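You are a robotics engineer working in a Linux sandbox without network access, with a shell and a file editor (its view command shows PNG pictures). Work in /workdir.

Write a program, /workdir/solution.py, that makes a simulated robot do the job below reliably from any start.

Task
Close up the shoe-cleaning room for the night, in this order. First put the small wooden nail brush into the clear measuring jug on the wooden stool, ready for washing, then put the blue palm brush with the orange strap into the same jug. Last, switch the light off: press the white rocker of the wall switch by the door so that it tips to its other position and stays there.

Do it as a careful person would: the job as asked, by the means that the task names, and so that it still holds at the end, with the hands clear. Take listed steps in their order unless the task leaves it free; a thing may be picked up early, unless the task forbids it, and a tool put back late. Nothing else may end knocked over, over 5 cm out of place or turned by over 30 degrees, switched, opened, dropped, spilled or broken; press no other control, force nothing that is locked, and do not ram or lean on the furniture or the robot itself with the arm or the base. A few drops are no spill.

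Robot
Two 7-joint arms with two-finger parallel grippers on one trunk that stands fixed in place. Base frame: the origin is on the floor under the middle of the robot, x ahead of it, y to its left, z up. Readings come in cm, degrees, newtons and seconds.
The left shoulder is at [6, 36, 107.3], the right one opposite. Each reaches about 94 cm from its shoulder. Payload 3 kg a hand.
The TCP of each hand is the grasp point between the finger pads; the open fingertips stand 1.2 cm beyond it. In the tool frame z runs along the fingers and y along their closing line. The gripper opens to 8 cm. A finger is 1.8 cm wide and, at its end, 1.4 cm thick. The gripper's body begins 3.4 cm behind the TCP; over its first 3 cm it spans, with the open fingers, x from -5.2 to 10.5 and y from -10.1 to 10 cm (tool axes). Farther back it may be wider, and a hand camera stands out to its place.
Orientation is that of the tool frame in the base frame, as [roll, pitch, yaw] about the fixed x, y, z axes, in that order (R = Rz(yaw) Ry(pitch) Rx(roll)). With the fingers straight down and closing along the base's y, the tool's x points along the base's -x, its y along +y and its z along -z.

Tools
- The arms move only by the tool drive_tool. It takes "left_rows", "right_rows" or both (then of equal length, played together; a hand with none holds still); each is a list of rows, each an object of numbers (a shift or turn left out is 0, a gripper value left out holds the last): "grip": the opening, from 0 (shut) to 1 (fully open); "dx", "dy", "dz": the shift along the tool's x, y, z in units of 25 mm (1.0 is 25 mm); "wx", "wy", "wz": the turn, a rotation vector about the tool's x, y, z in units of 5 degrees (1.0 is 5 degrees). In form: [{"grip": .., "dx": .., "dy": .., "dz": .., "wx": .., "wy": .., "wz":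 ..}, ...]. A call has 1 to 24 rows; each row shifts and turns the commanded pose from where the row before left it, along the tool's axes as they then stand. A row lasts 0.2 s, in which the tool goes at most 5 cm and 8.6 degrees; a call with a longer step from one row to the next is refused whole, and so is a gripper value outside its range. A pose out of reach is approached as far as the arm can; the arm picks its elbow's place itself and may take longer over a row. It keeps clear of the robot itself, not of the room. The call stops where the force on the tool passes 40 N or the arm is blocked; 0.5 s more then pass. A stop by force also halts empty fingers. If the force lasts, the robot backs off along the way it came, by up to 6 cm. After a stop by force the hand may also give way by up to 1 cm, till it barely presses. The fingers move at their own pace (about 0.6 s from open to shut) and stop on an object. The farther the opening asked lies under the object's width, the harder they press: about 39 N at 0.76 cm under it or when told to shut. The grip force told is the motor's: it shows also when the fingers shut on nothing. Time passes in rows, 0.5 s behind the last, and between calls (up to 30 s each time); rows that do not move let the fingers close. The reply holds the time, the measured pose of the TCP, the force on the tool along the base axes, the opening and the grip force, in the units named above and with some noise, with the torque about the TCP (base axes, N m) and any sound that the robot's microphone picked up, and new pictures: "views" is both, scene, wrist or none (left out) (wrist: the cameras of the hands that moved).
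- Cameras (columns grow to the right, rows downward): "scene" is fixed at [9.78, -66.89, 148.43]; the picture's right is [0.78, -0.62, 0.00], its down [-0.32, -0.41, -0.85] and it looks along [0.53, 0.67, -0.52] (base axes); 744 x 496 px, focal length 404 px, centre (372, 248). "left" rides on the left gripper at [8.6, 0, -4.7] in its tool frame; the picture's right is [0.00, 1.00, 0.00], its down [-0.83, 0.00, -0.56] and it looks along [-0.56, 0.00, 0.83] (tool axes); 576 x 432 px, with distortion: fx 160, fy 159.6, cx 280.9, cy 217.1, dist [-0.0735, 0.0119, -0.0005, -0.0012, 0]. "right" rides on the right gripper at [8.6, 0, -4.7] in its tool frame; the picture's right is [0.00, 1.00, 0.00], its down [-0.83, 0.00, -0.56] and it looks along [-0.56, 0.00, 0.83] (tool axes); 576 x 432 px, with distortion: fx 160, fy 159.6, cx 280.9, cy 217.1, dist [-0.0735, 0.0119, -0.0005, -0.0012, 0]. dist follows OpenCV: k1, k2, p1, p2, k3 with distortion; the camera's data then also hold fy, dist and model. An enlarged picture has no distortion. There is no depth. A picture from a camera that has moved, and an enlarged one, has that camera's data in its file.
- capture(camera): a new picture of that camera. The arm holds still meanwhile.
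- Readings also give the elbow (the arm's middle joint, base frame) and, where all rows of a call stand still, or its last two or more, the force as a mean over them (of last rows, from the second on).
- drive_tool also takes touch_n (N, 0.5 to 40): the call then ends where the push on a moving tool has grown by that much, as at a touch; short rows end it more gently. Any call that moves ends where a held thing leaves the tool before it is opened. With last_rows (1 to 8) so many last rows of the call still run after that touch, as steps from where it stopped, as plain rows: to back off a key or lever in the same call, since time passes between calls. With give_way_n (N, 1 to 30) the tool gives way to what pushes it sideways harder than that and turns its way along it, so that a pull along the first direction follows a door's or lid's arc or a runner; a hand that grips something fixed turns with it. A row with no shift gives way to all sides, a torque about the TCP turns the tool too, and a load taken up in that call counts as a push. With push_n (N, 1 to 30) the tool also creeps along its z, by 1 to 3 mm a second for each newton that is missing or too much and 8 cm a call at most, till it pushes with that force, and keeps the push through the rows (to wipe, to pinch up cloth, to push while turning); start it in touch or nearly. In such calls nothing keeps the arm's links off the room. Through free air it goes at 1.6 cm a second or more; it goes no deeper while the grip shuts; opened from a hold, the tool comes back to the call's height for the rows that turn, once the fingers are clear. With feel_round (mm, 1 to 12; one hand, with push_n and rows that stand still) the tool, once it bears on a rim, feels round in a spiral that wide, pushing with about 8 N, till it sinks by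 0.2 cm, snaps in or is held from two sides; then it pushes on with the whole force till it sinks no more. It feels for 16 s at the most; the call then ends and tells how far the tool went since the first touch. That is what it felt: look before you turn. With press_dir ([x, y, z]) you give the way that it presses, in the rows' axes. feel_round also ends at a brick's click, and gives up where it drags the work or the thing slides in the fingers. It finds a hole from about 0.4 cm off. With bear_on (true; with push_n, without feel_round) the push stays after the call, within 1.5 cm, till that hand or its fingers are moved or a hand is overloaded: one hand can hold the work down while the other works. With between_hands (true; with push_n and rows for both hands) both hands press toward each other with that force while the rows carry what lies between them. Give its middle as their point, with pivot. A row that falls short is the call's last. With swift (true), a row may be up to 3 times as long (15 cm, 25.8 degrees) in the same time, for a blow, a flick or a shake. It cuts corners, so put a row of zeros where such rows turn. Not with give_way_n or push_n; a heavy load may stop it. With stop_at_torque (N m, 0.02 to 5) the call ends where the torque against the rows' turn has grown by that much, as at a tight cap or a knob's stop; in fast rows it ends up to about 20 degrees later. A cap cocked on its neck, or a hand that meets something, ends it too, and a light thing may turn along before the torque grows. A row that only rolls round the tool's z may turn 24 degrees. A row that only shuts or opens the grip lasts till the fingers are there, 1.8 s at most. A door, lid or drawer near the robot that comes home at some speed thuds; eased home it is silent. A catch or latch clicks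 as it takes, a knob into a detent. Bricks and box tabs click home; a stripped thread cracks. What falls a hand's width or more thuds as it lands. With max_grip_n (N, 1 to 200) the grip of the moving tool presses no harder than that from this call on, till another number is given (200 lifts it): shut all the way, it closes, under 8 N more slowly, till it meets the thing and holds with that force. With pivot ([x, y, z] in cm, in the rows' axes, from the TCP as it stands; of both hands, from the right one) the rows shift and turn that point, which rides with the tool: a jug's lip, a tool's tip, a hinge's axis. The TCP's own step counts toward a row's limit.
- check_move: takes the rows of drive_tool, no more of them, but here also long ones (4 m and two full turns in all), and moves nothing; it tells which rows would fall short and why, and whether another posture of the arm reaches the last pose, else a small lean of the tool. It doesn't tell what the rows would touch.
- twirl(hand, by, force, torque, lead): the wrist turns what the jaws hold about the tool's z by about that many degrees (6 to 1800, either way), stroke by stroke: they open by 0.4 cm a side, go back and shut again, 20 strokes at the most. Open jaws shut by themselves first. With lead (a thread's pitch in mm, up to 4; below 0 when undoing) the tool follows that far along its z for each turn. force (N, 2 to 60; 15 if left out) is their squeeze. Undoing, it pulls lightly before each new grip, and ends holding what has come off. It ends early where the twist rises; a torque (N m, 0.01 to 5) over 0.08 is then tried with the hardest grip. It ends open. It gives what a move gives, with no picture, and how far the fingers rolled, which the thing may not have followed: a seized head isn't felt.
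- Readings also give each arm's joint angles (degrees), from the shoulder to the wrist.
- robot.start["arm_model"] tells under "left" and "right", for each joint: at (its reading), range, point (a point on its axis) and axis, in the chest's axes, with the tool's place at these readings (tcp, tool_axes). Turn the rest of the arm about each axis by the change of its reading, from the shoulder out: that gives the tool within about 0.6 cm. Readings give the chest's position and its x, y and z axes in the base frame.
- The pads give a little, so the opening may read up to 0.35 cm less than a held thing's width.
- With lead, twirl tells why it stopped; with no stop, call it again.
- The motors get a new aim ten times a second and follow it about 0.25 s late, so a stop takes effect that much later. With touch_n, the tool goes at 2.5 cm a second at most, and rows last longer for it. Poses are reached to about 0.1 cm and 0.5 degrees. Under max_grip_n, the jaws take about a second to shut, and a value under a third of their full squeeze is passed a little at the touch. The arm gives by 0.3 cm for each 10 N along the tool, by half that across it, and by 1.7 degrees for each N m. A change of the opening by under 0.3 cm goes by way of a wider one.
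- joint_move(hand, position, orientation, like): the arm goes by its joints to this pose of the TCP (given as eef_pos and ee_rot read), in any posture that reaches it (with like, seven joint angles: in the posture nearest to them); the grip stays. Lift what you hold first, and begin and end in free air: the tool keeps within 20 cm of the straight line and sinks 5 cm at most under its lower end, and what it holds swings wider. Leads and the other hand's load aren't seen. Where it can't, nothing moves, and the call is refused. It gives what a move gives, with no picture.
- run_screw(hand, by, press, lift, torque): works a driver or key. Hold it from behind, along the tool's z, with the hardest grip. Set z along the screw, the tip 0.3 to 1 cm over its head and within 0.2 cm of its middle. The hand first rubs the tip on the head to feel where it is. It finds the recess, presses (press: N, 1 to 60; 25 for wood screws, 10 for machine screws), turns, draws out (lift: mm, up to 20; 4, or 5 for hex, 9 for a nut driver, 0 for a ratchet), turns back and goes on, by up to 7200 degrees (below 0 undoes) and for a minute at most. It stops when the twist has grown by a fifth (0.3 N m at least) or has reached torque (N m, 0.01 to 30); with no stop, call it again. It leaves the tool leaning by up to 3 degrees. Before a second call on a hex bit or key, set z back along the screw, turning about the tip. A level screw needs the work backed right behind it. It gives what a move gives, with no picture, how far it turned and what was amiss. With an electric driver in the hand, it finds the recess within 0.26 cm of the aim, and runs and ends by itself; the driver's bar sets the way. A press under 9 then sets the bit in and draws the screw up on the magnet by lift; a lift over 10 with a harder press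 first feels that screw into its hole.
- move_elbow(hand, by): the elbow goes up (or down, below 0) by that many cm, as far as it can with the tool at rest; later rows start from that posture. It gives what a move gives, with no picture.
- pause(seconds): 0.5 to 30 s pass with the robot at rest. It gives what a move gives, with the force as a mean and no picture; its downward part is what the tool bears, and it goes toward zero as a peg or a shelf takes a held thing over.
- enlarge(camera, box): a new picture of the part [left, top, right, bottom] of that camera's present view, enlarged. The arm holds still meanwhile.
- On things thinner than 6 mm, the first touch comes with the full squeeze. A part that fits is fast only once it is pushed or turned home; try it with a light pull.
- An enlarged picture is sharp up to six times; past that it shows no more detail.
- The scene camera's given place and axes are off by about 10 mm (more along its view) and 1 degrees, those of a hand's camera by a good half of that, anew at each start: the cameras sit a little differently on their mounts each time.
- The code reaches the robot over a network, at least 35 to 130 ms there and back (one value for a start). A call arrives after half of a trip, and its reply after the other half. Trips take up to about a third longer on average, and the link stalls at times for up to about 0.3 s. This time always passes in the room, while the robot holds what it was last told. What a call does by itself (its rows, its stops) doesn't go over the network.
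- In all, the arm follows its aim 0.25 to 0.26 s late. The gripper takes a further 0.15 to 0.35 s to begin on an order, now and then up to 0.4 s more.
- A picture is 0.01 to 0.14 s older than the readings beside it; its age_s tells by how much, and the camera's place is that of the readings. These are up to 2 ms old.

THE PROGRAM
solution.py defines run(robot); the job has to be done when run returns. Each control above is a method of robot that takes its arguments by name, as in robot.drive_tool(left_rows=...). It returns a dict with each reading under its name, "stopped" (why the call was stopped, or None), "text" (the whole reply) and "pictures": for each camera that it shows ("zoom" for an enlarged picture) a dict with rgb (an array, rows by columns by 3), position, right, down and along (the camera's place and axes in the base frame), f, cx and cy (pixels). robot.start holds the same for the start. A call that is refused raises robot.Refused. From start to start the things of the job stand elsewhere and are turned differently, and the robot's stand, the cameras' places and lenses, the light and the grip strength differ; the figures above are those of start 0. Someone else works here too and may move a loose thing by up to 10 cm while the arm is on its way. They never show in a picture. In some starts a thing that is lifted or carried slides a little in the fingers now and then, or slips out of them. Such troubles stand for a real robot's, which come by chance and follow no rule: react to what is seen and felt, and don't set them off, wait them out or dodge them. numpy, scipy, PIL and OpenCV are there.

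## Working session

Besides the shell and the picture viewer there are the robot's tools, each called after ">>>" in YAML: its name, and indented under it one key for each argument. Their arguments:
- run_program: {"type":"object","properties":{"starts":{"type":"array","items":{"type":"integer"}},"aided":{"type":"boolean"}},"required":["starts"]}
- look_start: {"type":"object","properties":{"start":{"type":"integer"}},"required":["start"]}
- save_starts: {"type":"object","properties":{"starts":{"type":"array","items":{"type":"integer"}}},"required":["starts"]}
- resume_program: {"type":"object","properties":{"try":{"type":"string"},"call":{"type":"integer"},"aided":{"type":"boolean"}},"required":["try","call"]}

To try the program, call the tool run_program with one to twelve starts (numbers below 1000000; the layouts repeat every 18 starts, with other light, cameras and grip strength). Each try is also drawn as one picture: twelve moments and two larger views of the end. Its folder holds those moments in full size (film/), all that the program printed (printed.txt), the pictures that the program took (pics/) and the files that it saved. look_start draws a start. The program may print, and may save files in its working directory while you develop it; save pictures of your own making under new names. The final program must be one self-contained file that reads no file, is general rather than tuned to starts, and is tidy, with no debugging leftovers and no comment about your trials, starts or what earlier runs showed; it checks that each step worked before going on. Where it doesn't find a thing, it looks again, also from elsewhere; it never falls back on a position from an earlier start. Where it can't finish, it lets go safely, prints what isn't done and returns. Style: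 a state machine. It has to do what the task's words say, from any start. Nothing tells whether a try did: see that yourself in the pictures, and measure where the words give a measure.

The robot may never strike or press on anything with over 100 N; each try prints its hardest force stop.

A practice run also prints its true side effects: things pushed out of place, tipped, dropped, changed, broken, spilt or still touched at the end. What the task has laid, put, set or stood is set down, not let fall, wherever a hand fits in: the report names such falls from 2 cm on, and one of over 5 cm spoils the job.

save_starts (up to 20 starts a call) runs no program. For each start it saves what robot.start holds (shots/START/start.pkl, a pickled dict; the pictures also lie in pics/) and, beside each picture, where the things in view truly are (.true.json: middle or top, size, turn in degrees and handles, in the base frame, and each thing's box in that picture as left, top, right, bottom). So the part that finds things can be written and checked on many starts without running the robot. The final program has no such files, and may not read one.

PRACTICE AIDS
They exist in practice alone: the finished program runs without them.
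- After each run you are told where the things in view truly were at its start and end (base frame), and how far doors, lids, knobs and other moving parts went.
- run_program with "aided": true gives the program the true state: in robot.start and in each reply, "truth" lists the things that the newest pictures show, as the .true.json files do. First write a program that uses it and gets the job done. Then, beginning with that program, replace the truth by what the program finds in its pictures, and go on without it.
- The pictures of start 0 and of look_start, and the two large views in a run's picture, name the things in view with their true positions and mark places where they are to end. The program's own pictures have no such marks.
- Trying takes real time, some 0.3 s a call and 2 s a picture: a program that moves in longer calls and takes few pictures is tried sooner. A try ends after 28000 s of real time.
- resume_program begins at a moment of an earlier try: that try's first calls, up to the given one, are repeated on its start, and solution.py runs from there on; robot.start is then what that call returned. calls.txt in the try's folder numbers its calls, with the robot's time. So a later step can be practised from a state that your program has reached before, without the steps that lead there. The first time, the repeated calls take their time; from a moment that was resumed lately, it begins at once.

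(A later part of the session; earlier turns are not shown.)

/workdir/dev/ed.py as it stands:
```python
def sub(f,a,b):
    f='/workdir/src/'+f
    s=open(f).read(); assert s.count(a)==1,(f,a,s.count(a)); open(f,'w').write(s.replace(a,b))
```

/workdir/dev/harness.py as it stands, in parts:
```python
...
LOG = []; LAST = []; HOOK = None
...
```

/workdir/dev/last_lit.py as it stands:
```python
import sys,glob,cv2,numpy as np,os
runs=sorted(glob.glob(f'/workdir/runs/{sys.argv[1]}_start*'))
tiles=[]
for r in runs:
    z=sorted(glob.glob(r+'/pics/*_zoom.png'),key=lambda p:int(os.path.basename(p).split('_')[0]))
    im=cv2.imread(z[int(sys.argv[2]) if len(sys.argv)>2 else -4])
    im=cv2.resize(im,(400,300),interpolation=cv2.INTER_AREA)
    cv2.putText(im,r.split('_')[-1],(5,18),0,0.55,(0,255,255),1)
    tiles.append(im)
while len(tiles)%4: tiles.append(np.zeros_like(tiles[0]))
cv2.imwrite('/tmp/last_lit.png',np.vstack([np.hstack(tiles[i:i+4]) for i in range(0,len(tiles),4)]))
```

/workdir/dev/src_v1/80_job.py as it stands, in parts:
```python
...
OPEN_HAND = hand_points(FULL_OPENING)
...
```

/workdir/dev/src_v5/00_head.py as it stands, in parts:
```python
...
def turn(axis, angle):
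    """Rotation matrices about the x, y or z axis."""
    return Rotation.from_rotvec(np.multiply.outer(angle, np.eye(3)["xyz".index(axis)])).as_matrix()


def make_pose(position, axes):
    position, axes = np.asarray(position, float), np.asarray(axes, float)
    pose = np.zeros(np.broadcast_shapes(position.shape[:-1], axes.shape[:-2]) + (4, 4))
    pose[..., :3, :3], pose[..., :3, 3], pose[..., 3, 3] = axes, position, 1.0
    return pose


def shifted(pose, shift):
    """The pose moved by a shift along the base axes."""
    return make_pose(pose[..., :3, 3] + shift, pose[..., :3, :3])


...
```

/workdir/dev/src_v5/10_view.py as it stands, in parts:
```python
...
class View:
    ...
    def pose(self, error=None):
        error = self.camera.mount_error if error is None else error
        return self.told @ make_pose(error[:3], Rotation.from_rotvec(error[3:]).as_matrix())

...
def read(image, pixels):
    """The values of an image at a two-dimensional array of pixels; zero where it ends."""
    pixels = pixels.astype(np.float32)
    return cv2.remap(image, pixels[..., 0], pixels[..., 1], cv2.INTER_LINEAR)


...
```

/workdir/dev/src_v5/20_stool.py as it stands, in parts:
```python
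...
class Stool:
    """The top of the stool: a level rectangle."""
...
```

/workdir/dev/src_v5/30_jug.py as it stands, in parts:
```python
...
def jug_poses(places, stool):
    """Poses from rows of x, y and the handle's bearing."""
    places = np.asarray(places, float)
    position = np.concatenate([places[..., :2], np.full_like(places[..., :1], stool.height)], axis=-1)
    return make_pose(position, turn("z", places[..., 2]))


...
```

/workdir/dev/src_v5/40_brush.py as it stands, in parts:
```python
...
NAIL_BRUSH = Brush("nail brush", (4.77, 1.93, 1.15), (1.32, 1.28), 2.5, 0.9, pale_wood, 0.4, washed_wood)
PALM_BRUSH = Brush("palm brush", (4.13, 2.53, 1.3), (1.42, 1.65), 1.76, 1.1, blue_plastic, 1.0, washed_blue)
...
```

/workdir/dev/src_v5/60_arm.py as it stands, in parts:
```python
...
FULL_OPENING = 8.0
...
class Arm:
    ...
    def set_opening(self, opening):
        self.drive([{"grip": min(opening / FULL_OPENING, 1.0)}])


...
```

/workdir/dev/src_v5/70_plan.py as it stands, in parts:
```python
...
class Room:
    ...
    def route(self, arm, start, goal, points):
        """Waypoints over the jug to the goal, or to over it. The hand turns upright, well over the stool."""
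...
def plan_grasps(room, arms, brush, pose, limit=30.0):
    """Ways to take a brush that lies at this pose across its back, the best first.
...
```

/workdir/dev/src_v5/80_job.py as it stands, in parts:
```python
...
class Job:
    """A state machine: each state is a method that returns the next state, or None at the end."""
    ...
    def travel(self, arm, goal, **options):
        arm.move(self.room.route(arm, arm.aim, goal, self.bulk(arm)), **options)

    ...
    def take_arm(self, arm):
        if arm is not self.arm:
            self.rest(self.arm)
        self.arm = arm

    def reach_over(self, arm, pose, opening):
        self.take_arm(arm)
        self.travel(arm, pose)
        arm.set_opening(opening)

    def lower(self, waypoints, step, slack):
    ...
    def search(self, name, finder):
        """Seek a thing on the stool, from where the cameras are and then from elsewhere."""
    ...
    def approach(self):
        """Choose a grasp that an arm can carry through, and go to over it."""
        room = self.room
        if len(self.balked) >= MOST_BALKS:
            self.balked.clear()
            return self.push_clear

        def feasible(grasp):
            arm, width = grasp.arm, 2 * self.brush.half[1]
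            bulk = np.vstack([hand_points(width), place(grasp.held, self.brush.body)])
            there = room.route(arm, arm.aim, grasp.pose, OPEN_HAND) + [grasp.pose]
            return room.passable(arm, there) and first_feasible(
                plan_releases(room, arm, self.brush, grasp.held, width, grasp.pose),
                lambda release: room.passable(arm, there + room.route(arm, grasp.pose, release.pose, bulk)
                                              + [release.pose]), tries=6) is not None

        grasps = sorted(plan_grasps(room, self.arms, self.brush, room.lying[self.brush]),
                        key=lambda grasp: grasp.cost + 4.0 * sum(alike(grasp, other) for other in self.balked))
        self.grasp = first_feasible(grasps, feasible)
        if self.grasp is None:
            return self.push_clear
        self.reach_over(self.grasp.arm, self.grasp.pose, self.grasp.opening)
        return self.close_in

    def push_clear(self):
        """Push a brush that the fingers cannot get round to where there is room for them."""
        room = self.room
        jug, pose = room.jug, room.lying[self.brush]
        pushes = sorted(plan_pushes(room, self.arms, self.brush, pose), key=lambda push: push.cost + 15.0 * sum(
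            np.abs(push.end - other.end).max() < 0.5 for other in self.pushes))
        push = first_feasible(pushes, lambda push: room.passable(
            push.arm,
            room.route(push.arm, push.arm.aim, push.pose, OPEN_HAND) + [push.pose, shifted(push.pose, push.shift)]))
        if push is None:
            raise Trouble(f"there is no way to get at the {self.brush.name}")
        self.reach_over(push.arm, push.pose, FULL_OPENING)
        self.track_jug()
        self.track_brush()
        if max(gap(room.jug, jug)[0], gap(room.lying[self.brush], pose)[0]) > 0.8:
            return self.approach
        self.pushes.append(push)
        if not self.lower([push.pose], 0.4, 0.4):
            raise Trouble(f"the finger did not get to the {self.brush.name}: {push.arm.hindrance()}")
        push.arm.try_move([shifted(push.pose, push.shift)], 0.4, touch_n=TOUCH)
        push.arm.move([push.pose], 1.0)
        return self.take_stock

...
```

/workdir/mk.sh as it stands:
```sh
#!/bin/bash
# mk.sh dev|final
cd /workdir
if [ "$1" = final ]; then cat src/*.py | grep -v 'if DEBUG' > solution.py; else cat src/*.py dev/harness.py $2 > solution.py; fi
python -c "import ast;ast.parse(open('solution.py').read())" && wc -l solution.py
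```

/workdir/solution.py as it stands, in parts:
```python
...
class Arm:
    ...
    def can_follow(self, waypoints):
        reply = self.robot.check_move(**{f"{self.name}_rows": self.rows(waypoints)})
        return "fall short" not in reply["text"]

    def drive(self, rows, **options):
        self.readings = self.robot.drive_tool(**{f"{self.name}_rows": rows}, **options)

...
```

View /tmp/last_lit.png

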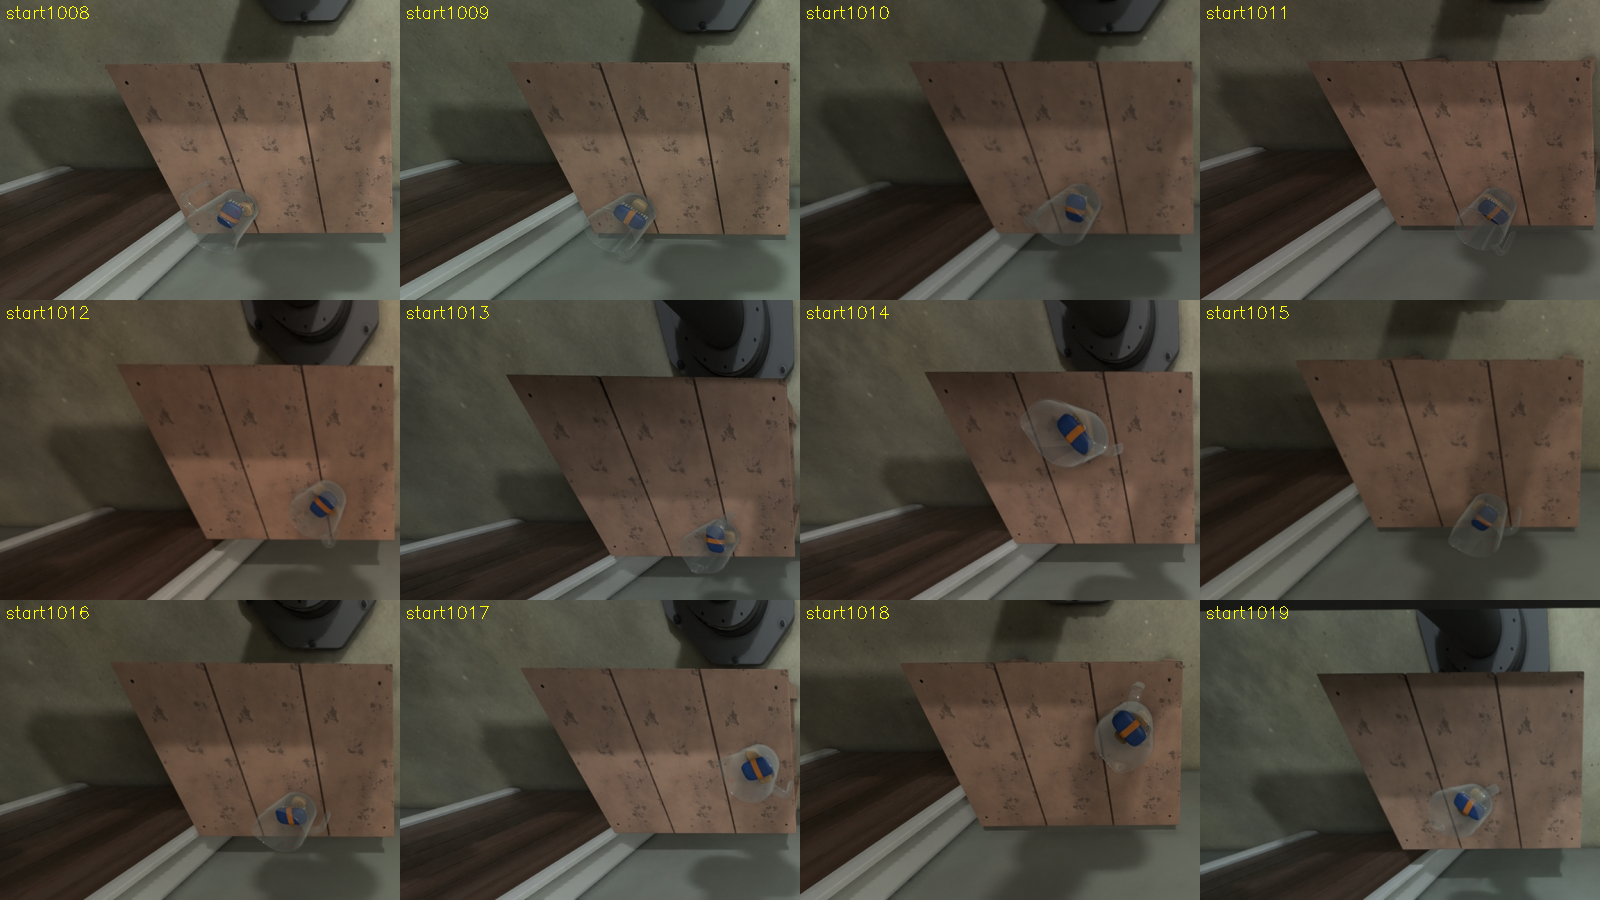

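>>> run_program:
  starts: [1020,1021,1022,1023,1024,1025,1038,1039,1040,1041,1042,1043]
  aided: false

```text
start 1020: the program ran to its end; ended at 184 s after 172 calls; force stops 0; side effects: none; picture: runs/033_start1020/film.png
truly, at the start (base frame, cm): nail brush middle [28.1, -11.1, 51.7], turned -90.0 degrees; measuring jug middle [45.2, 9.2, 57.2], turned -1.0 degrees; blue palm brush middle [26.9, 19.5, 51.4], turned -41.0 degrees; light switch rocker middle [73.6, -20.0, 119.3], turned to 7.0 degrees (shut -7.0, open 7.0)
truly, at the end (base frame, cm): nail brush middle [43.7, 9.2, 52.1], turned -66.0 degrees; measuring jug middle [45.2, 9.2, 57.2], turned -1.0 degrees; blue palm brush middle [44.6, 9.1, 55.3], turned -15.0 degrees; light switch rocker middle [73.6, -20.0, 119.3], turned to -6.9 degrees (shut -7.0, open 7.0)
truly, parts that move: light switch rocker turns from -7 (shut) to 7 (open) degrees: 7 at the start, -6.9 to 7 on the way, -6.9 at the end
Done: both brushes are in the jug and the light is off.

start 1021: the program ran to its end; ended at 163 s after 172 calls; force stops 0; side effects: none; picture: runs/033_start1021/film.png
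truly, at the start (base frame, cm): nail brush middle [38.3, -28.3, 51.7], turned 174.0 degrees; measuring jug middle [42.6, 2.0, 57.2], turned 78.0 degrees; blue palm brush middle [61.9, 9.8, 51.4], turned -12.0 degrees; light switch rocker middle [73.6, -20.0, 119.3], turned to 7.0 degrees (shut -7.0, open 7.0)
truly, at the end (base frame, cm): nail brush middle [42.6, 0.7, 52.1], turned -151.0 degrees; measuring jug middle [42.9, 2.2, 57.2], turned 79.0 degrees; blue palm brush middle [42.7, 0.9, 55.2], turned -29.0 degrees; light switch rocker middle [73.6, -20.0, 119.3], turned to -6.9 degrees (shut -7.0, open 7.0)
truly, parts that move: light switch rocker turns from -7 (shut) to 7 (open) degrees: 7 at the start, -6.9 to 7 on the way, -6.9 at the end
Done: both brushes are in the jug and the light is off.

start 1022: the program ran to its end; ended at 281 s after 285 calls; force stops 0; side effects: none; picture: runs/033_start1022/film.png
truly, at the start (base frame, cm): nail brush middle [52.5, -21.7, 51.7], turned -89.0 degrees; measuring jug middle [56.9, 10.4, 57.2], turned -83.0 degrees; blue palm brush middle [45.0, 11.7, 51.4], turned -100.0 degrees; light switch rocker middle [73.6, -15.0, 119.3], turned to 7.0 degrees (shut -7.0, open 7.0)
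truly, at the end (base frame, cm): nail brush middle [56.9, 12.0, 52.1], turned -70.0 degrees; measuring jug middle [56.9, 10.4, 57.2], turned -83.0 degrees; blue palm brush middle [56.5, 11.2, 55.2], turned -111.0 degrees; light switch rocker middle [73.6, -15.0, 119.3], turned to -6.9 degrees (shut -7.0, open 7.0)
truly, parts that move: light switch rocker turns from -7 (shut) to 7 (open) degrees: 7 at the start, -6.9 to 7 on the way, -6.9 at the end
carry: the right hand did not get there: stopped in row 21 (right hand): the held thing left the tool; the commanded pose is now the measured one
carry: the right hand did not get there: stopped in row 9 (right hand): the held thing left the tool; the commanded pose is now the measured one
pick_up: the right hand did not get there: stopped in row 3 (right hand): the held thing left the tool; the commanded pose is now the measured one
Done: both brushes are in the jug and the light is off.

start 1023: the program ran to its end; ended at 169 s after 171 calls; force stops 0; side effects: none; picture: runs/033_start1023/film.png
truly, at the start (base frame, cm): nail brush middle [47.2, -16.7, 51.7], turned -60.0 degrees; measuring jug middle [50.3, 18.8, 57.2], turned 147.0 degrees; blue palm brush middle [31.2, 15.8, 51.4], turned 71.0 degrees; light switch rocker middle [83.6, -15.0, 119.3], turned to 7.0 degrees (shut -7.0, open 7.0)
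truly, at the end (base frame, cm): nail brush middle [51.5, 17.9, 52.1], turned -24.0 degrees; measuring jug middle [50.3, 18.8, 57.2], turned 147.0 degrees; blue palm brush middle [51.6, 18.4, 55.2], turned 66.0 degrees; light switch rocker middle [83.6, -15.0, 119.3], turned to -6.9 degrees (shut -7.0, open 7.0)
truly, parts that move: light switch rocker turns from -7 (shut) to 7 (open) degrees: 7 at the start, -6.9 to 7 on the way, -6.9 at the end
Done: both brushes are in the jug and the light is off.

start 1024: the program ran to its end; ended at 240 s after 286 calls; force stops 0; side effects: none; picture: runs/033_start1024/film.png
truly, at the start (base frame, cm): nail brush middle [53.0, -17.5, 51.7], turned -89.0 degrees; measuring jug middle [69.7, 3.7, 57.2], turned -96.0 degrees; blue palm brush middle [43.1, 10.1, 51.4], turned 129.0 degrees; light switch rocker middle [83.6, -15.0, 119.3], turned to 7.0 degrees (shut -7.0, open 7.0)
truly, at the end (base frame, cm): nail brush middle [69.9, 5.3, 52.1], turned -132.0 degrees; measuring jug middle [69.8, 3.8, 57.2], turned -96.0 degrees; blue palm brush middle [70.0, 5.3, 55.2], turned 139.0 degrees; light switch rocker middle [83.6, -15.0, 119.3], turned to -6.9 degrees (shut -7.0, open 7.0)
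truly, parts that move: light switch rocker turns from -7 (shut) to 7 (open) degrees: 7 at the start, -6.9 to 7 on the way, -6.9 at the end
Done: both brushes are in the jug and the light is off.

start 1025: the program ran to its end; ended at 160 s after 155 calls; force stops 0; side effects: none; picture: runs/033_start1025/film.png
truly, at the start (base frame, cm): nail brush middle [39.4, -22.3, 51.7], turned 86.0 degrees; measuring jug middle [52.1, -0.2, 57.2], turned 8.0 degrees; blue palm brush middle [44.2, 11.1, 51.4], turned -13.0 degrees; light switch rocker middle [78.6, -20.0, 119.3], turned to 7.0 degrees (shut -7.0, open 7.0)
truly, at the end (base frame, cm): nail brush middle [50.7, -0.4, 52.1], turned 98.0 degrees; measuring jug middle [52.1, -0.2, 57.2], turned 8.0 degrees; blue palm brush middle [50.0, 0.1, 55.2], turned -24.0 degrees; light switch rocker middle [78.6, -20.0, 119.3], turned to -6.9 degrees (shut -7.0, open 7.0)
truly, parts that move: light switch rocker turns from -7 (shut) to 7 (open) degrees: 7 at the start, -6.9 to 7 on the way, -6.9 at the end
Done: both brushes are in the jug and the light is off.

start 1038: the program ran to its end; ended at 153 s after 153 calls; force stops 0; side effects: none; picture: runs/033_start1038/film.png
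truly, at the start (base frame, cm): nail brush middle [28.1, -11.1, 51.7], turned -90.0 degrees; measuring jug middle [45.2, 9.2, 57.2], turned -1.0 degrees; blue palm brush middle [26.9, 19.5, 51.4], turned -41.0 degrees; light switch rocker middle [73.6, -20.0, 119.3], turned to 7.0 degrees (shut -7.0, open 7.0)
truly, at the end (base frame, cm): nail brush middle [44.6, 9.0, 52.1], turned -34.0 degrees; measuring jug middle [46.0, 8.9, 57.2], turned -1.0 degrees; blue palm brush middle [45.2, 8.4, 55.2], turned -34.0 degrees; light switch rocker middle [73.6, -20.0, 119.3], turned to -6.9 degrees (shut -7.0, open 7.0)
truly, parts that move: light switch rocker turns from -7 (shut) to 7 (open) degrees: 7 at the start, -6.9 to 7 on the way, -6.9 at the end
Done: both brushes are in the jug and the light is off.

start 1039: the program ran to its end; ended at 212 s after 201 calls; force stops 0; side effects: none; picture: runs/033_start1039/film.png
truly, at the start (base frame, cm): nail brush middle [38.3, -28.3, 51.7], turned 174.0 degrees; measuring jug middle [42.6, 2.0, 57.2], turned 78.0 degrees; blue palm brush middle [61.9, 9.8, 51.4], turned -12.0 degrees; light switch rocker middle [73.6, -20.0, 119.3], turned to 7.0 degrees (shut -7.0, open 7.0)
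truly, at the end (base frame, cm): nail brush middle [42.8, 0.9, 52.1], turned -156.0 degrees; measuring jug middle [43.2, 2.1, 57.2], turned 79.0 degrees; blue palm brush middle [42.8, 0.4, 55.2], turned -29.0 degrees; light switch rocker middle [73.6, -20.0, 119.3], turned to -6.9 degrees (shut -7.0, open 7.0)
truly, parts that move: light switch rocker turns from -7 (shut) to 7 (open) degrees: 7 at the start, -6.9 to 7 on the way, -6.9 at the end
pick_up: the nail brush is not in the fingers
Done: both brushes are in the jug and the light is off.

start 1040: the program ran to its end; ended at 167 s after 161 calls; force stops 0; side effects: none; picture: runs/033_start1040/film.png
truly, at the start (base frame, cm): nail brush middle [52.5, -21.7, 51.7], turned -89.0 degrees; measuring jug middle [56.9, 10.4, 57.2], turned -83.0 degrees; blue palm brush middle [45.0, 11.7, 51.4], turned -100.0 degrees; light switch rocker middle [73.6, -15.0, 119.3], turned to 7.0 degrees (shut -7.0, open 7.0)
truly, at the end (base frame, cm): nail brush middle [56.8, 11.9, 52.1], turned -63.0 degrees; measuring jug middle [56.9, 10.4, 57.2], turned -83.0 degrees; blue palm brush middle [56.3, 11.2, 55.2], turned -103.0 degrees; light switch rocker middle [73.6, -15.0, 119.3], turned to -6.9 degrees (shut -7.0, open 7.0)
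truly, parts that move: light switch rocker turns from -7 (shut) to 7 (open) degrees: 7 at the start, -6.9 to 7 on the way, -6.9 at the end
Done: both brushes are in the jug and the light is off.

start 1041: the program ran to its end; ended at 149 s after 151 calls; force stops 0; side effects: none; picture: runs/033_start1041/film.png
truly, at the start (base frame, cm): nail brush middle [47.2, -16.7, 51.7], turned -60.0 degrees; measuring jug middle [50.3, 18.8, 57.2], turned 147.0 degrees; blue palm brush middle [31.2, 15.8, 51.4], turned 71.0 degrees; light switch rocker middle [83.6, -15.0, 119.3], turned to 7.0 degrees (shut -7.0, open 7.0)
truly, at the end (base frame, cm): nail brush middle [51.4, 17.8, 52.1], turned -38.0 degrees; measuring jug middle [50.3, 18.8, 57.2], turned 147.0 degrees; blue palm brush middle [51.7, 18.0, 55.2], turned 55.0 degrees; light switch rocker middle [83.6, -15.0, 119.3], turned to -6.9 degrees (shut -7.0, open 7.0)
truly, parts that move: light switch rocker turns from -7 (shut) to 7 (open) degrees: 7 at the start, -6.9 to 7 on the way, -6.9 at the end
Done: both brushes are in the jug and the light is off.

start 1042: the program ran to its end; ended at 170 s after 174 calls; force stops 0; side effects: none; picture: runs/033_start1042/film.png
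truly, at the start (base frame, cm): nail brush middle [53.0, -17.5, 51.7], turned -89.0 degrees; measuring jug middle [69.7, 3.7, 57.2], turned -96.0 degrees; blue palm brush middle [43.1, 10.1, 51.4], turned 129.0 degrees; light switch rocker middle [83.6, -15.0, 119.3], turned to 7.0 degrees (shut -7.0, open 7.0)
truly, at the end (base frame, cm): nail brush middle [69.8, 5.1, 52.1], turned -69.0 degrees; measuring jug middle [69.8, 3.7, 57.2], turned -96.0 degrees; blue palm brush middle [69.7, 5.1, 55.3], turned 126.0 degrees; light switch rocker middle [83.6, -15.0, 119.3], turned to -6.9 degrees (shut -7.0, open 7.0)
truly, parts that move: light switch rocker turns from -7 (shut) to 7 (open) degrees: 7 at the start, -6.9 to 7 on the way, -6.9 at the end
Done: both brushes are in the jug and the light is off.

start 1043: the program ran to its end; ended at 171 s after 183 calls; force stops 0; side effects: none; picture: runs/033_start1043/film.png
truly, at the start (base frame, cm): nail brush middle [39.4, -22.3, 51.7], turned 86.0 degrees; measuring jug middle [52.1, -0.2, 57.2], turned 8.0 degrees; blue palm brush middle [44.2, 11.1, 51.4], turned -13.0 degrees; light switch rocker middle [78.6, -20.0, 119.3], turned to 7.0 degrees (shut -7.0, open 7.0)
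truly, at the end (base frame, cm): nail brush middle [51.0, -0.3, 52.1], turned 109.0 degrees; measuring jug middle [52.1, -0.1, 57.2], turned 8.0 degrees; blue palm brush middle [49.8, 0.0, 55.2], turned -19.0 degrees; light switch rocker middle [78.6, -20.0, 119.3], turned to -6.9 degrees (shut -7.0, open 7.0)
truly, parts that move: light switch rocker turns from -7 (shut) to 7 (open) degrees: 7 at the start, -6.9 to 7 on the way, -6.9 at the end
close_in: the nail brush is out of sight
Done: both brushes are in the jug and the light is off.
```

```bash
cd /workdir; md5sum solution.py; awk '{k=$4; if(k==p){n++} else {if(p!="") printf "%s@%s %s x%d\n", f,t,p,n; p=k;n=1;f=$1;t=$2}} END{printf "%s@%s %s x%d\n",f,t,p,n}' runs/033_start1024/calls.txt | sed 's/drive_tool/D/;s/enlarge/E/;s/check_move/C/' | tr '\n' ';' | fold -w 200; python dev/last_lit.py 033 -5
```

```text
6c7d9c2781ad8b2967e9dbf17f931746  solution.py
1@0.1 E x5;6@3.2 D x2;8@5.4 E x1;9@9.0 D x1;10@9.1 E x1;11@12.1 D x3;14@16.6 E x1;15@20.2 D x1;16@20.3 E x1;17@23.1 D x2;19@27.9 E x1;20@29.7 D x1;21@29.7 E x1;22@32.2 D x1;23@32.3 E x1;24@34.2 D x1;2
5@34.3 E x1;26@39.0 D x1;27@39.0 E x9;36@41.0 C x2;38@46.0 D x2;40@47.2 E x9;49@57.2 D x1;50@57.3 E x9;59@60.6 C x87;146@103.2 D x4;150@109.3 E x6;156@115.7 D x5;161@129.6 E x9;170@131.6 C x2;172@135.
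3 D x2;174@136.5 E x6;180@144.1 D x1;181@144.2 E x6;187@148.2 D x3;190@150.9 C x1;191@155.1 D x1;192@155.2 E x6;198@157.0 D x2;200@161.6 E x3;203@164.2 D x4;207@167.9 E x3;210@173.4 D x1;211@173.5 E x
9;220@175.6 C x2;222@179.6 D x2;224@180.8 E x6;230@188.3 D x1;231@188.4 E x6;237@192.4 D x3;240@195.7 C x1;241@199.3 D x1;242@199.4 E x6;248@201.5 D x2;250@205.0 E x3;253@208.2 D x4;257@211.8 E x3;260
@216.1 D x1;261@216.1 E x9;270@219.0 D x16;286@240.5 capture x1;
```

View /workdir/runs/033_start1024/film.png

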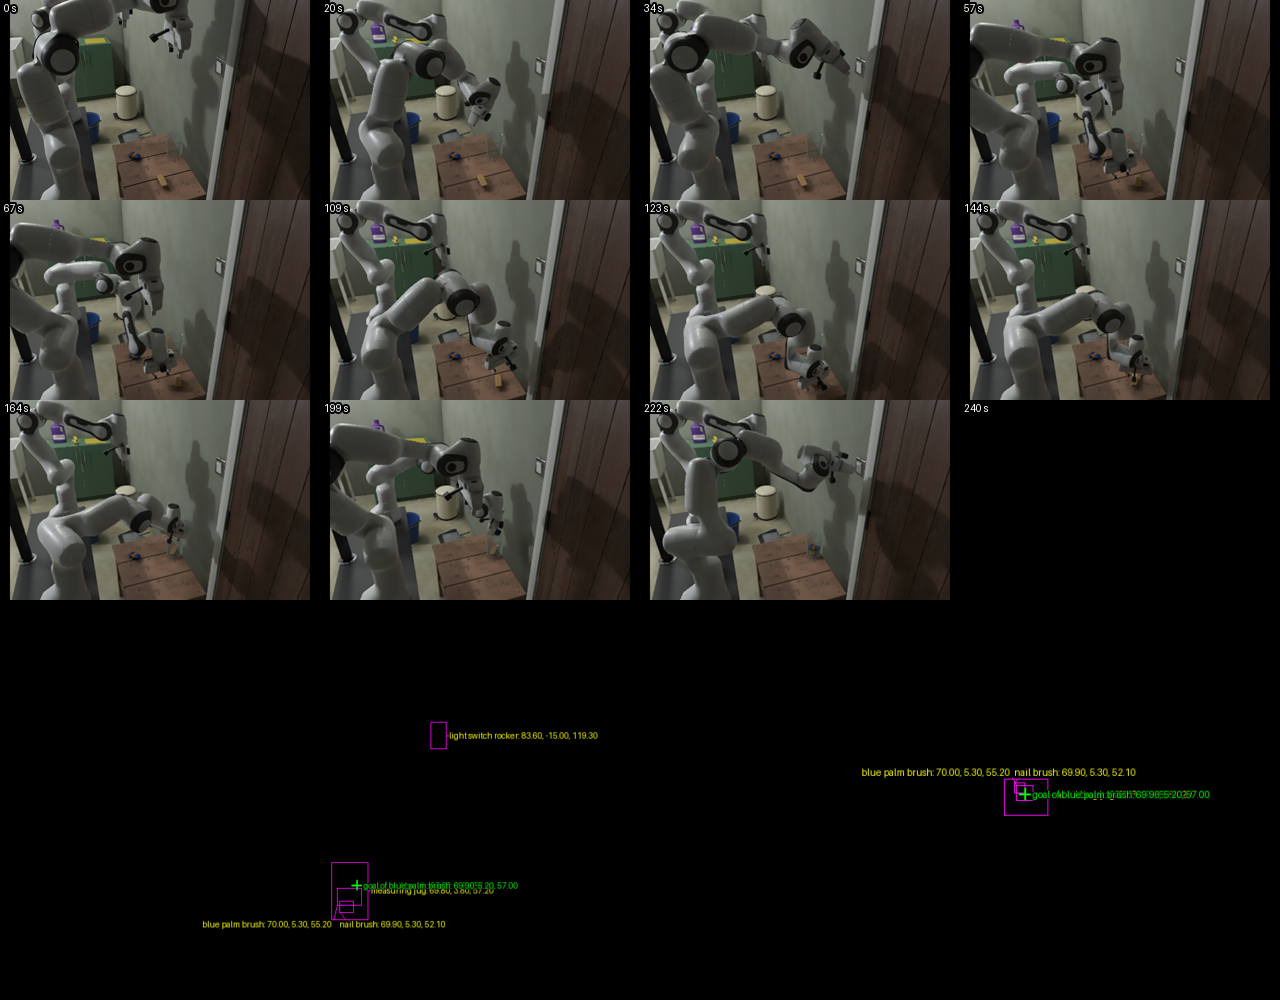

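```bash
cd /workdir && cat > /tmp/h.py <<'E'

def run(robot):
    r = dict(robot.pause(seconds=0.5))
    pics = {}
    T = {}
    for n in ('scene', 'left', 'right'):
        c = robot.capture(camera=n); pics[n] = c['pictures'][n]
        for t in c.get('truth', []): T[t['name']] = t
    r['pictures'] = pics
    r['arm_model'] = {h: {'point': [[6.0, s * 36.0, 0.0]]} for h, s in (('left', 1), ('right', -1))}
    class P:
        start = r; Refused = robot.Refused; check_move = staticmethod(robot.check_move)
    job = Job(P); room = job.room
    print({k: (v.get('centre'), v.get('yaw')) for k, v in T.items()})
    print(r['left_eef_pos'], r['left_ee_rot'], r['left_joint angles'], r['right_eef_pos'], r['right_joint angles'])
    import pickle
    room.stool = Stool((83.6 - 52, -32), (83.6 - 4, 32), 50.0)
    room.switch = np.array([83.0, -15.0, 119.3])
    j = T['measuring jug']; a = np.radians(j['yaw'])
    room.jug = jug_poses([*(j['centre'][:2] - 1.5 * np.array([np.cos(a), np.sin(a)])), a], room.stool)
    for b, n in ((NAIL_BRUSH, 'nail brush'), (PALM_BRUSH, 'blue palm brush')):
        t = T[n]; room.lying[b] = make_pose((*t['centre'][:2], 50 + b.below), turn('z', np.radians(t['yaw'])))
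    job.brush = NAIL_BRUSH; job.arm = job.arms[0]
    job.reach_over = lambda *a: None
    print('next', job.approach().__name__, job.grasp and (job.grasp.arm.name, job.grasp.cost))
    for l in LOG[:14]: print(l)
    print(len(LOG))
    import collections
    print(collections.Counter((l[1], 'fall short' in l[2]) for l in LOG if l[0] == 'check'))
    for g in plan_grasps(room, job.arms, NAIL_BRUSH, room.lying[NAIL_BRUSH])[:8]: print(g.arm.name, round(g.cost, 1), g.pose[:3, 3], Rotation.from_matrix(g.pose[:3,:3]).as_euler('xyz', degrees=True))
E
./mk.sh dev /tmp/h.py; grep -h "stool" runs/02[78]_start88/log.txt | head -2
```

```text
1692 solution.py
[25s c17]      stool [ 30.75 -33.25] [74.25 28.25] 49.90104696638057
```

>>> resume_program:
  try: "033_start1024"
  call: 58
  aided: true

```text
start 1024: the program ran to its end; ended at 63 s after 31 calls; force stops 0; side effects: none; picture: runs/034_start1024/film.png
truly, at the start (base frame, cm): nail brush middle [53.0, -17.5, 51.7], turned -89.0 degrees; measuring jug middle [69.7, 3.7, 57.2], turned -96.0 degrees; blue palm brush middle [43.1, 10.1, 51.4], turned 129.0 degrees; light switch rocker middle [83.6, -15.0, 119.3], turned to 7.0 degrees (shut -7.0, open 7.0)
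truly, at the end (base frame, cm): nail brush middle [62.1, -20.8, 51.7], turned -112.0 degrees; measuring jug middle [69.7, 3.7, 57.2], turned -96.0 degrees; blue palm brush middle [43.1, 10.1, 51.5], turned 129.0 degrees; light switch rocker middle [83.6, -15.0, 119.3], turned to 7.0 degrees (shut -7.0, open 7.0); brown wooden stool middle [52.6, -2.3, 25.0], turned 90.0 degrees
truly, parts that move: light switch rocker turns from -7 (shut) to 7 (open) degrees: 7 at the start, 7 to 7 on the way, 7 at the end
8 (row 5: the arm would meet the other arm; short by 10.0 cm and 13.0 degrees; another posture of the arm reaches the last pose)')
('check', 'right', 'every row is in reach')
('check', 'right', 'right hand would fall short: row 12, 13, 14, 15, 16 (row 12: the arm would meet the other arm; short by 10.0 cm and 14.0 degrees; another posture of the arm reaches the last pose)')
('check', 'right', 'right hand would fall short: row 12, 13, 14, 15, 16 (row 12: the arm would meet the other arm; short by 10.0 cm and 7.0 degrees; another posture of the arm reaches the last pose)')
('check', 'right', 'right hand would fall short: row 12, 13, 14, 15, 16 (row 12: the arm would meet the other arm; short by 10.1 cm and 21.0 degrees; another posture of the arm reaches the last pose)')
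('check', 'right', 'right hand would fall short: row 12, 13, 14, 15, 16 (row 12: the arm would meet the other arm; short by 9.8 cm and 0.0 degrees; another posture of the arm reaches the last pose)')
('check', 'right', 'right hand would fall short: row 12, 13, 14, 15, 16 (row 12: the arm would meet the other arm; short by 9.8 cm and 7.0 degrees; no clear posture reaches the last pose from here)')
('check', 'right', 'right hand would fall short: row 12, 13, 14, 15, 16 (row 12: the arm would meet the other arm; short by 10.1 cm and 28.0 degrees; another posture of the arm reaches the last pose)')
('check', 'right', 'right hand would fall short: row 5, 6 (row 5: the arm would meet the other arm; short by 4.4 cm and 6.0 degrees; another posture of the arm reaches the last pose)')
('check', 'right', 'right hand would fall short: row 5, 6, 7, 8 (row 5: the arm would meet the other arm; short by 4.4 cm and 6.0 degrees; no clear posture reaches the last pose from here; it does with the tool turned by [27.0, 9.0, -11.0] degrees about the base axes)')
('check', 'right', 'right hand would fall short: row 5, 6, 7, 8 (row 5: the arm would meet the other arm; short by 9.7 cm and 12.0 degrees; another posture of the arm reaches the last pose)')
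27
Counter({('right', True): 23, ('right', False): 4})
right 2.1 [ 62.1 -20.8  52.4] [-180.    0. -112.]
right 2.2 [ 62.1 -20.8  52.4] [-180.   15. -112.]
right 2.2 [ 62.1 -20.8  52.4] [-180.  -15. -112.]
right 2.4 [ 62.62 -19.52  52.4 ] [-180.    0. -112.]
right 2.4 [ 61.58 -22.08  52.4 ] [-180.    0. -112.]
right 2.6 [ 62.62 -19.52  52.4 ] [-180.   15. -112.]
right 2.6 [ 62.62 -19.52  52.4 ] [-180.  -15. -112.]
right 2.6 [ 61.58 -22.08  52.4 ] [-180.   15. -112.]
```

```bash
cd /workdir/dev && python - <<'E'
from ed import sub
sub('80_job.py', '''    def reach_over(self, arm, pose, opening):
        self.take_arm(arm)
        self.travel(arm, pose)
        arm.set_opening(opening)
''', '''    def clear_way(self, arm, pose):
        """Get the other hand out of this one's way; gives this one's waypoints down to the pose."""
        self.take_arm(arm)
        return self.room.route(arm, arm.aim, pose, OPEN_HAND) + [pose]

    def reach_over(self, pose, opening):
        self.travel(self.arm, pose)
        self.arm.set_opening(opening)
''')
sub('80_job.py', '''            there = room.route(arm, arm.aim, grasp.pose, OPEN_HAND) + [grasp.pose]
''', '''            there = self.clear_way(arm, grasp.pose)
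''')
sub('80_job.py', '''self.reach_over(self.grasp.arm, self.grasp.pose, self.grasp.opening)''', '''self.reach_over(self.grasp.pose, self.grasp.opening)''')
sub('80_job.py', '''            push.arm,
            room.route(push.arm, push.arm.aim, push.pose, OPEN_HAND) + [push.pose, shifted(push.pose, push.shift)]))
''', '''            push.arm, self.clear_way(push.arm, push.pose) + [shifted(push.pose, push.shift)]))
''')
sub('80_job.py', '''self.reach_over(push.arm, push.pose, FULL_OPENING)''', '''self.reach_over(push.pose, FULL_OPENING)''')
E
cd /workdir && sed -i 's/class P:$/class P:/; s/check_move = staticmethod(robot.check_move)/check_move = staticmethod(robot.check_move); drive_tool = staticmethod(robot.drive_tool); joint_move = staticmethod(robot.joint_move)/; /job.reach_over = /d' /tmp/h.py && ./mk.sh dev /tmp/h.py && grep -n "reach_over\|clear_way" src/*.py dev/*.py
```

```text
1694 solution.py
src/80_job.py:84:    def clear_way(self, arm, pose):
src/80_job.py:89:    def reach_over(self, pose, opening):
src/80_job.py:240:            there = self.clear_way(arm, grasp.pose)
src/80_job.py:251:        self.reach_over(self.grasp.pose, self.grasp.opening)
src/80_job.py:261:            push.arm, self.clear_way(push.arm, push.pose) + [shifted(push.pose, push.shift)]))
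src/80_job.py:264:        self.reach_over(push.pose, FULL_OPENING)
dev/solution_final_v5.py:1249:    def reach_over(self, arm, pose, opening):
dev/solution_final_v5.py:1412:        self.reach_over(self.grasp.arm, self.grasp.pose, self.grasp.opening)
dev/solution_final_v5.py:1426:        self.reach_over(push.arm, push.pose, FULL_OPENING)
```

>>> resume_program:
  try: "033_start1024"
  call: 58
  aided: true

```text
start 1024: the program ran to its end; ended at 72 s after 10 calls; force stops 0; side effects: none; picture: runs/035_start1024/film.png
truly, at the start (base frame, cm): nail brush middle [53.0, -17.5, 51.7], turned -89.0 degrees; measuring jug middle [69.7, 3.7, 57.2], turned -96.0 degrees; blue palm brush middle [43.1, 10.1, 51.4], turned 129.0 degrees; light switch rocker middle [83.6, -15.0, 119.3], turned to 7.0 degrees (shut -7.0, open 7.0)
truly, at the end (base frame, cm): nail brush middle [62.1, -20.8, 51.7], turned -112.0 degrees; measuring jug middle [69.7, 3.7, 57.2], turned -96.0 degrees; blue palm brush middle [43.1, 10.1, 51.5], turned 129.0 degrees; light switch rocker middle [83.6, -15.0, 119.3], turned to 7.0 degrees (shut -7.0, open 7.0); brown wooden stool middle [52.6, -2.3, 25.0], turned 90.0 degrees
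truly, parts that move: light switch rocker turns from -7 (shut) to 7 (open) degrees: 7 at the start, 7 to 7 on the way, 7 at the end
{'nail brush': ([62.1, -20.8, 51.7], -112.0), 'measuring jug': ([69.7, 3.7, 57.2], -96.0), 'blue palm brush': ([43.1, 10.1, 51.5], 129.0), 'light switch rocker': ([83.6, -15.0, 119.3], None), 'brown wooden stool': ([52.6, -2.3, 25.0], 90.0)}
[52.96, -16.07, 56.04] [179.8, 14.9, 91.2] [32.6, 81.8, 16.6, 72.7, -14.6, 17.5, -41.4] [41.89, -30.21, 111.97] [-9.2, -36.5, 15.6, 144.7, 9.8, 70.9, 0.3]
next close_in ('right', np.float64(2.052303317256226))
('check', 'right', 'every row is in reach')
('check', 'right', 'every row is in reach')
2
Counter({('right', False): 2})
right 2.1 [ 62.1 -20.8  52.4] [-180.    0. -112.]
right 2.2 [ 62.1 -20.8  52.4] [-180.   15. -112.]
right 2.2 [ 62.1 -20.8  52.4] [-180.  -15. -112.]
right 2.4 [ 62.62 -19.52  52.4 ] [-180.    0. -112.]
right 2.4 [ 61.58 -22.08  52.4 ] [-180.    0. -112.]
right 2.6 [ 62.62 -19.52  52.4 ] [-180.   15. -112.]
right 2.6 [ 62.62 -19.52  52.4 ] [-180.  -15. -112.]
right 2.6 [ 61.58 -22.08  52.4 ] [-180.   15. -112.]
```

```bash
cd /workdir && ./mk.sh dev && cat > dev/summ.py <<'E'
import sys,glob,re,collections
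for r in sorted(glob.glob(f'/workdir/runs/{sys.argv[1]}_start*')):
    L=open(r+'/log.txt').read().splitlines()
    st=[m.group(1) for l in L if (m:=re.match(r'\[\d+s c\d+\] (\w+) cpu',l))]
    short=[l for l in L if ' check ' in l and 'fall short' in l]
    why=collections.Counter(re.search(r'\(row \d+: ([^;]*)',l).group(1)[:40] for l in short if re.search(r'\(row \d+: ([^;]*)',l))
    stops=[re.search(r'hand\): ([^;]*)',l).group(1)[:45] for l in L if '! drive_tool stopped' in l and re.search(r'hand\): ([^;]*)',l)]
    ab={'survey':'','locate_switch':'','take_stock':'T','approach':'A','close_in':'c','pick_up':'p','carry':'C','take_aim':'a','put_in':'I','check_jug':'j','press_switch':'S','recover':'!','give_up':'G','push_clear':'PUSH','put_back':'BACK'}
    costs=[float(re.search(r'cost ([\d.-]+)',l).group(1)) for l in L if 'grasp cost' in l]
    print(r.split('_')[-1],int(r.split('start')[-1])%18,''.join(ab[s] for s in st),costs,dict(why) or '',dict(collections.Counter(stops)) or '')
E
python dev/summ.py 029
```

```text
1665 solution.py
start101 11 TAcpC!TAcp!TAcpC!TAcpCaIjTAcpCaIjTS [0.8, 3.1, 3.6, 3.0, 1.2]  {'the held thing left the tool': 3}
start102 12 TAcAPUSHTAcpCaIjTAcpCaCaIjTS [5.1, 15.5, 8.0] {'the arm would meet the other arm': 2} {'the force on the tool changed by as much as w': 1}
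start113 5 TAcpCaIjTAcpCaIjTS [0.7, 1.5]  
start119 11 TAcpCaIjTAcpCaIjTS [0.8, 3.3]  
start138 12 TAcAcpCaIjTAcpCaIjTS [5.0, 16.5, 6.8] {'the arm would meet the other arm': 6} 
start156 12 TAcpCaIjTAcpCaIjTS [4.9, 7.1]  
start174 12 TAcp!TAcp!TAcpCaIjTAcpCaIjTS [4.9, 5.5, 4.2, 7.0]  {'the held thing left the tool': 2}
start95 5 TAcpCaIjTAcpCaIjTS [0.7, 1.4]  
```

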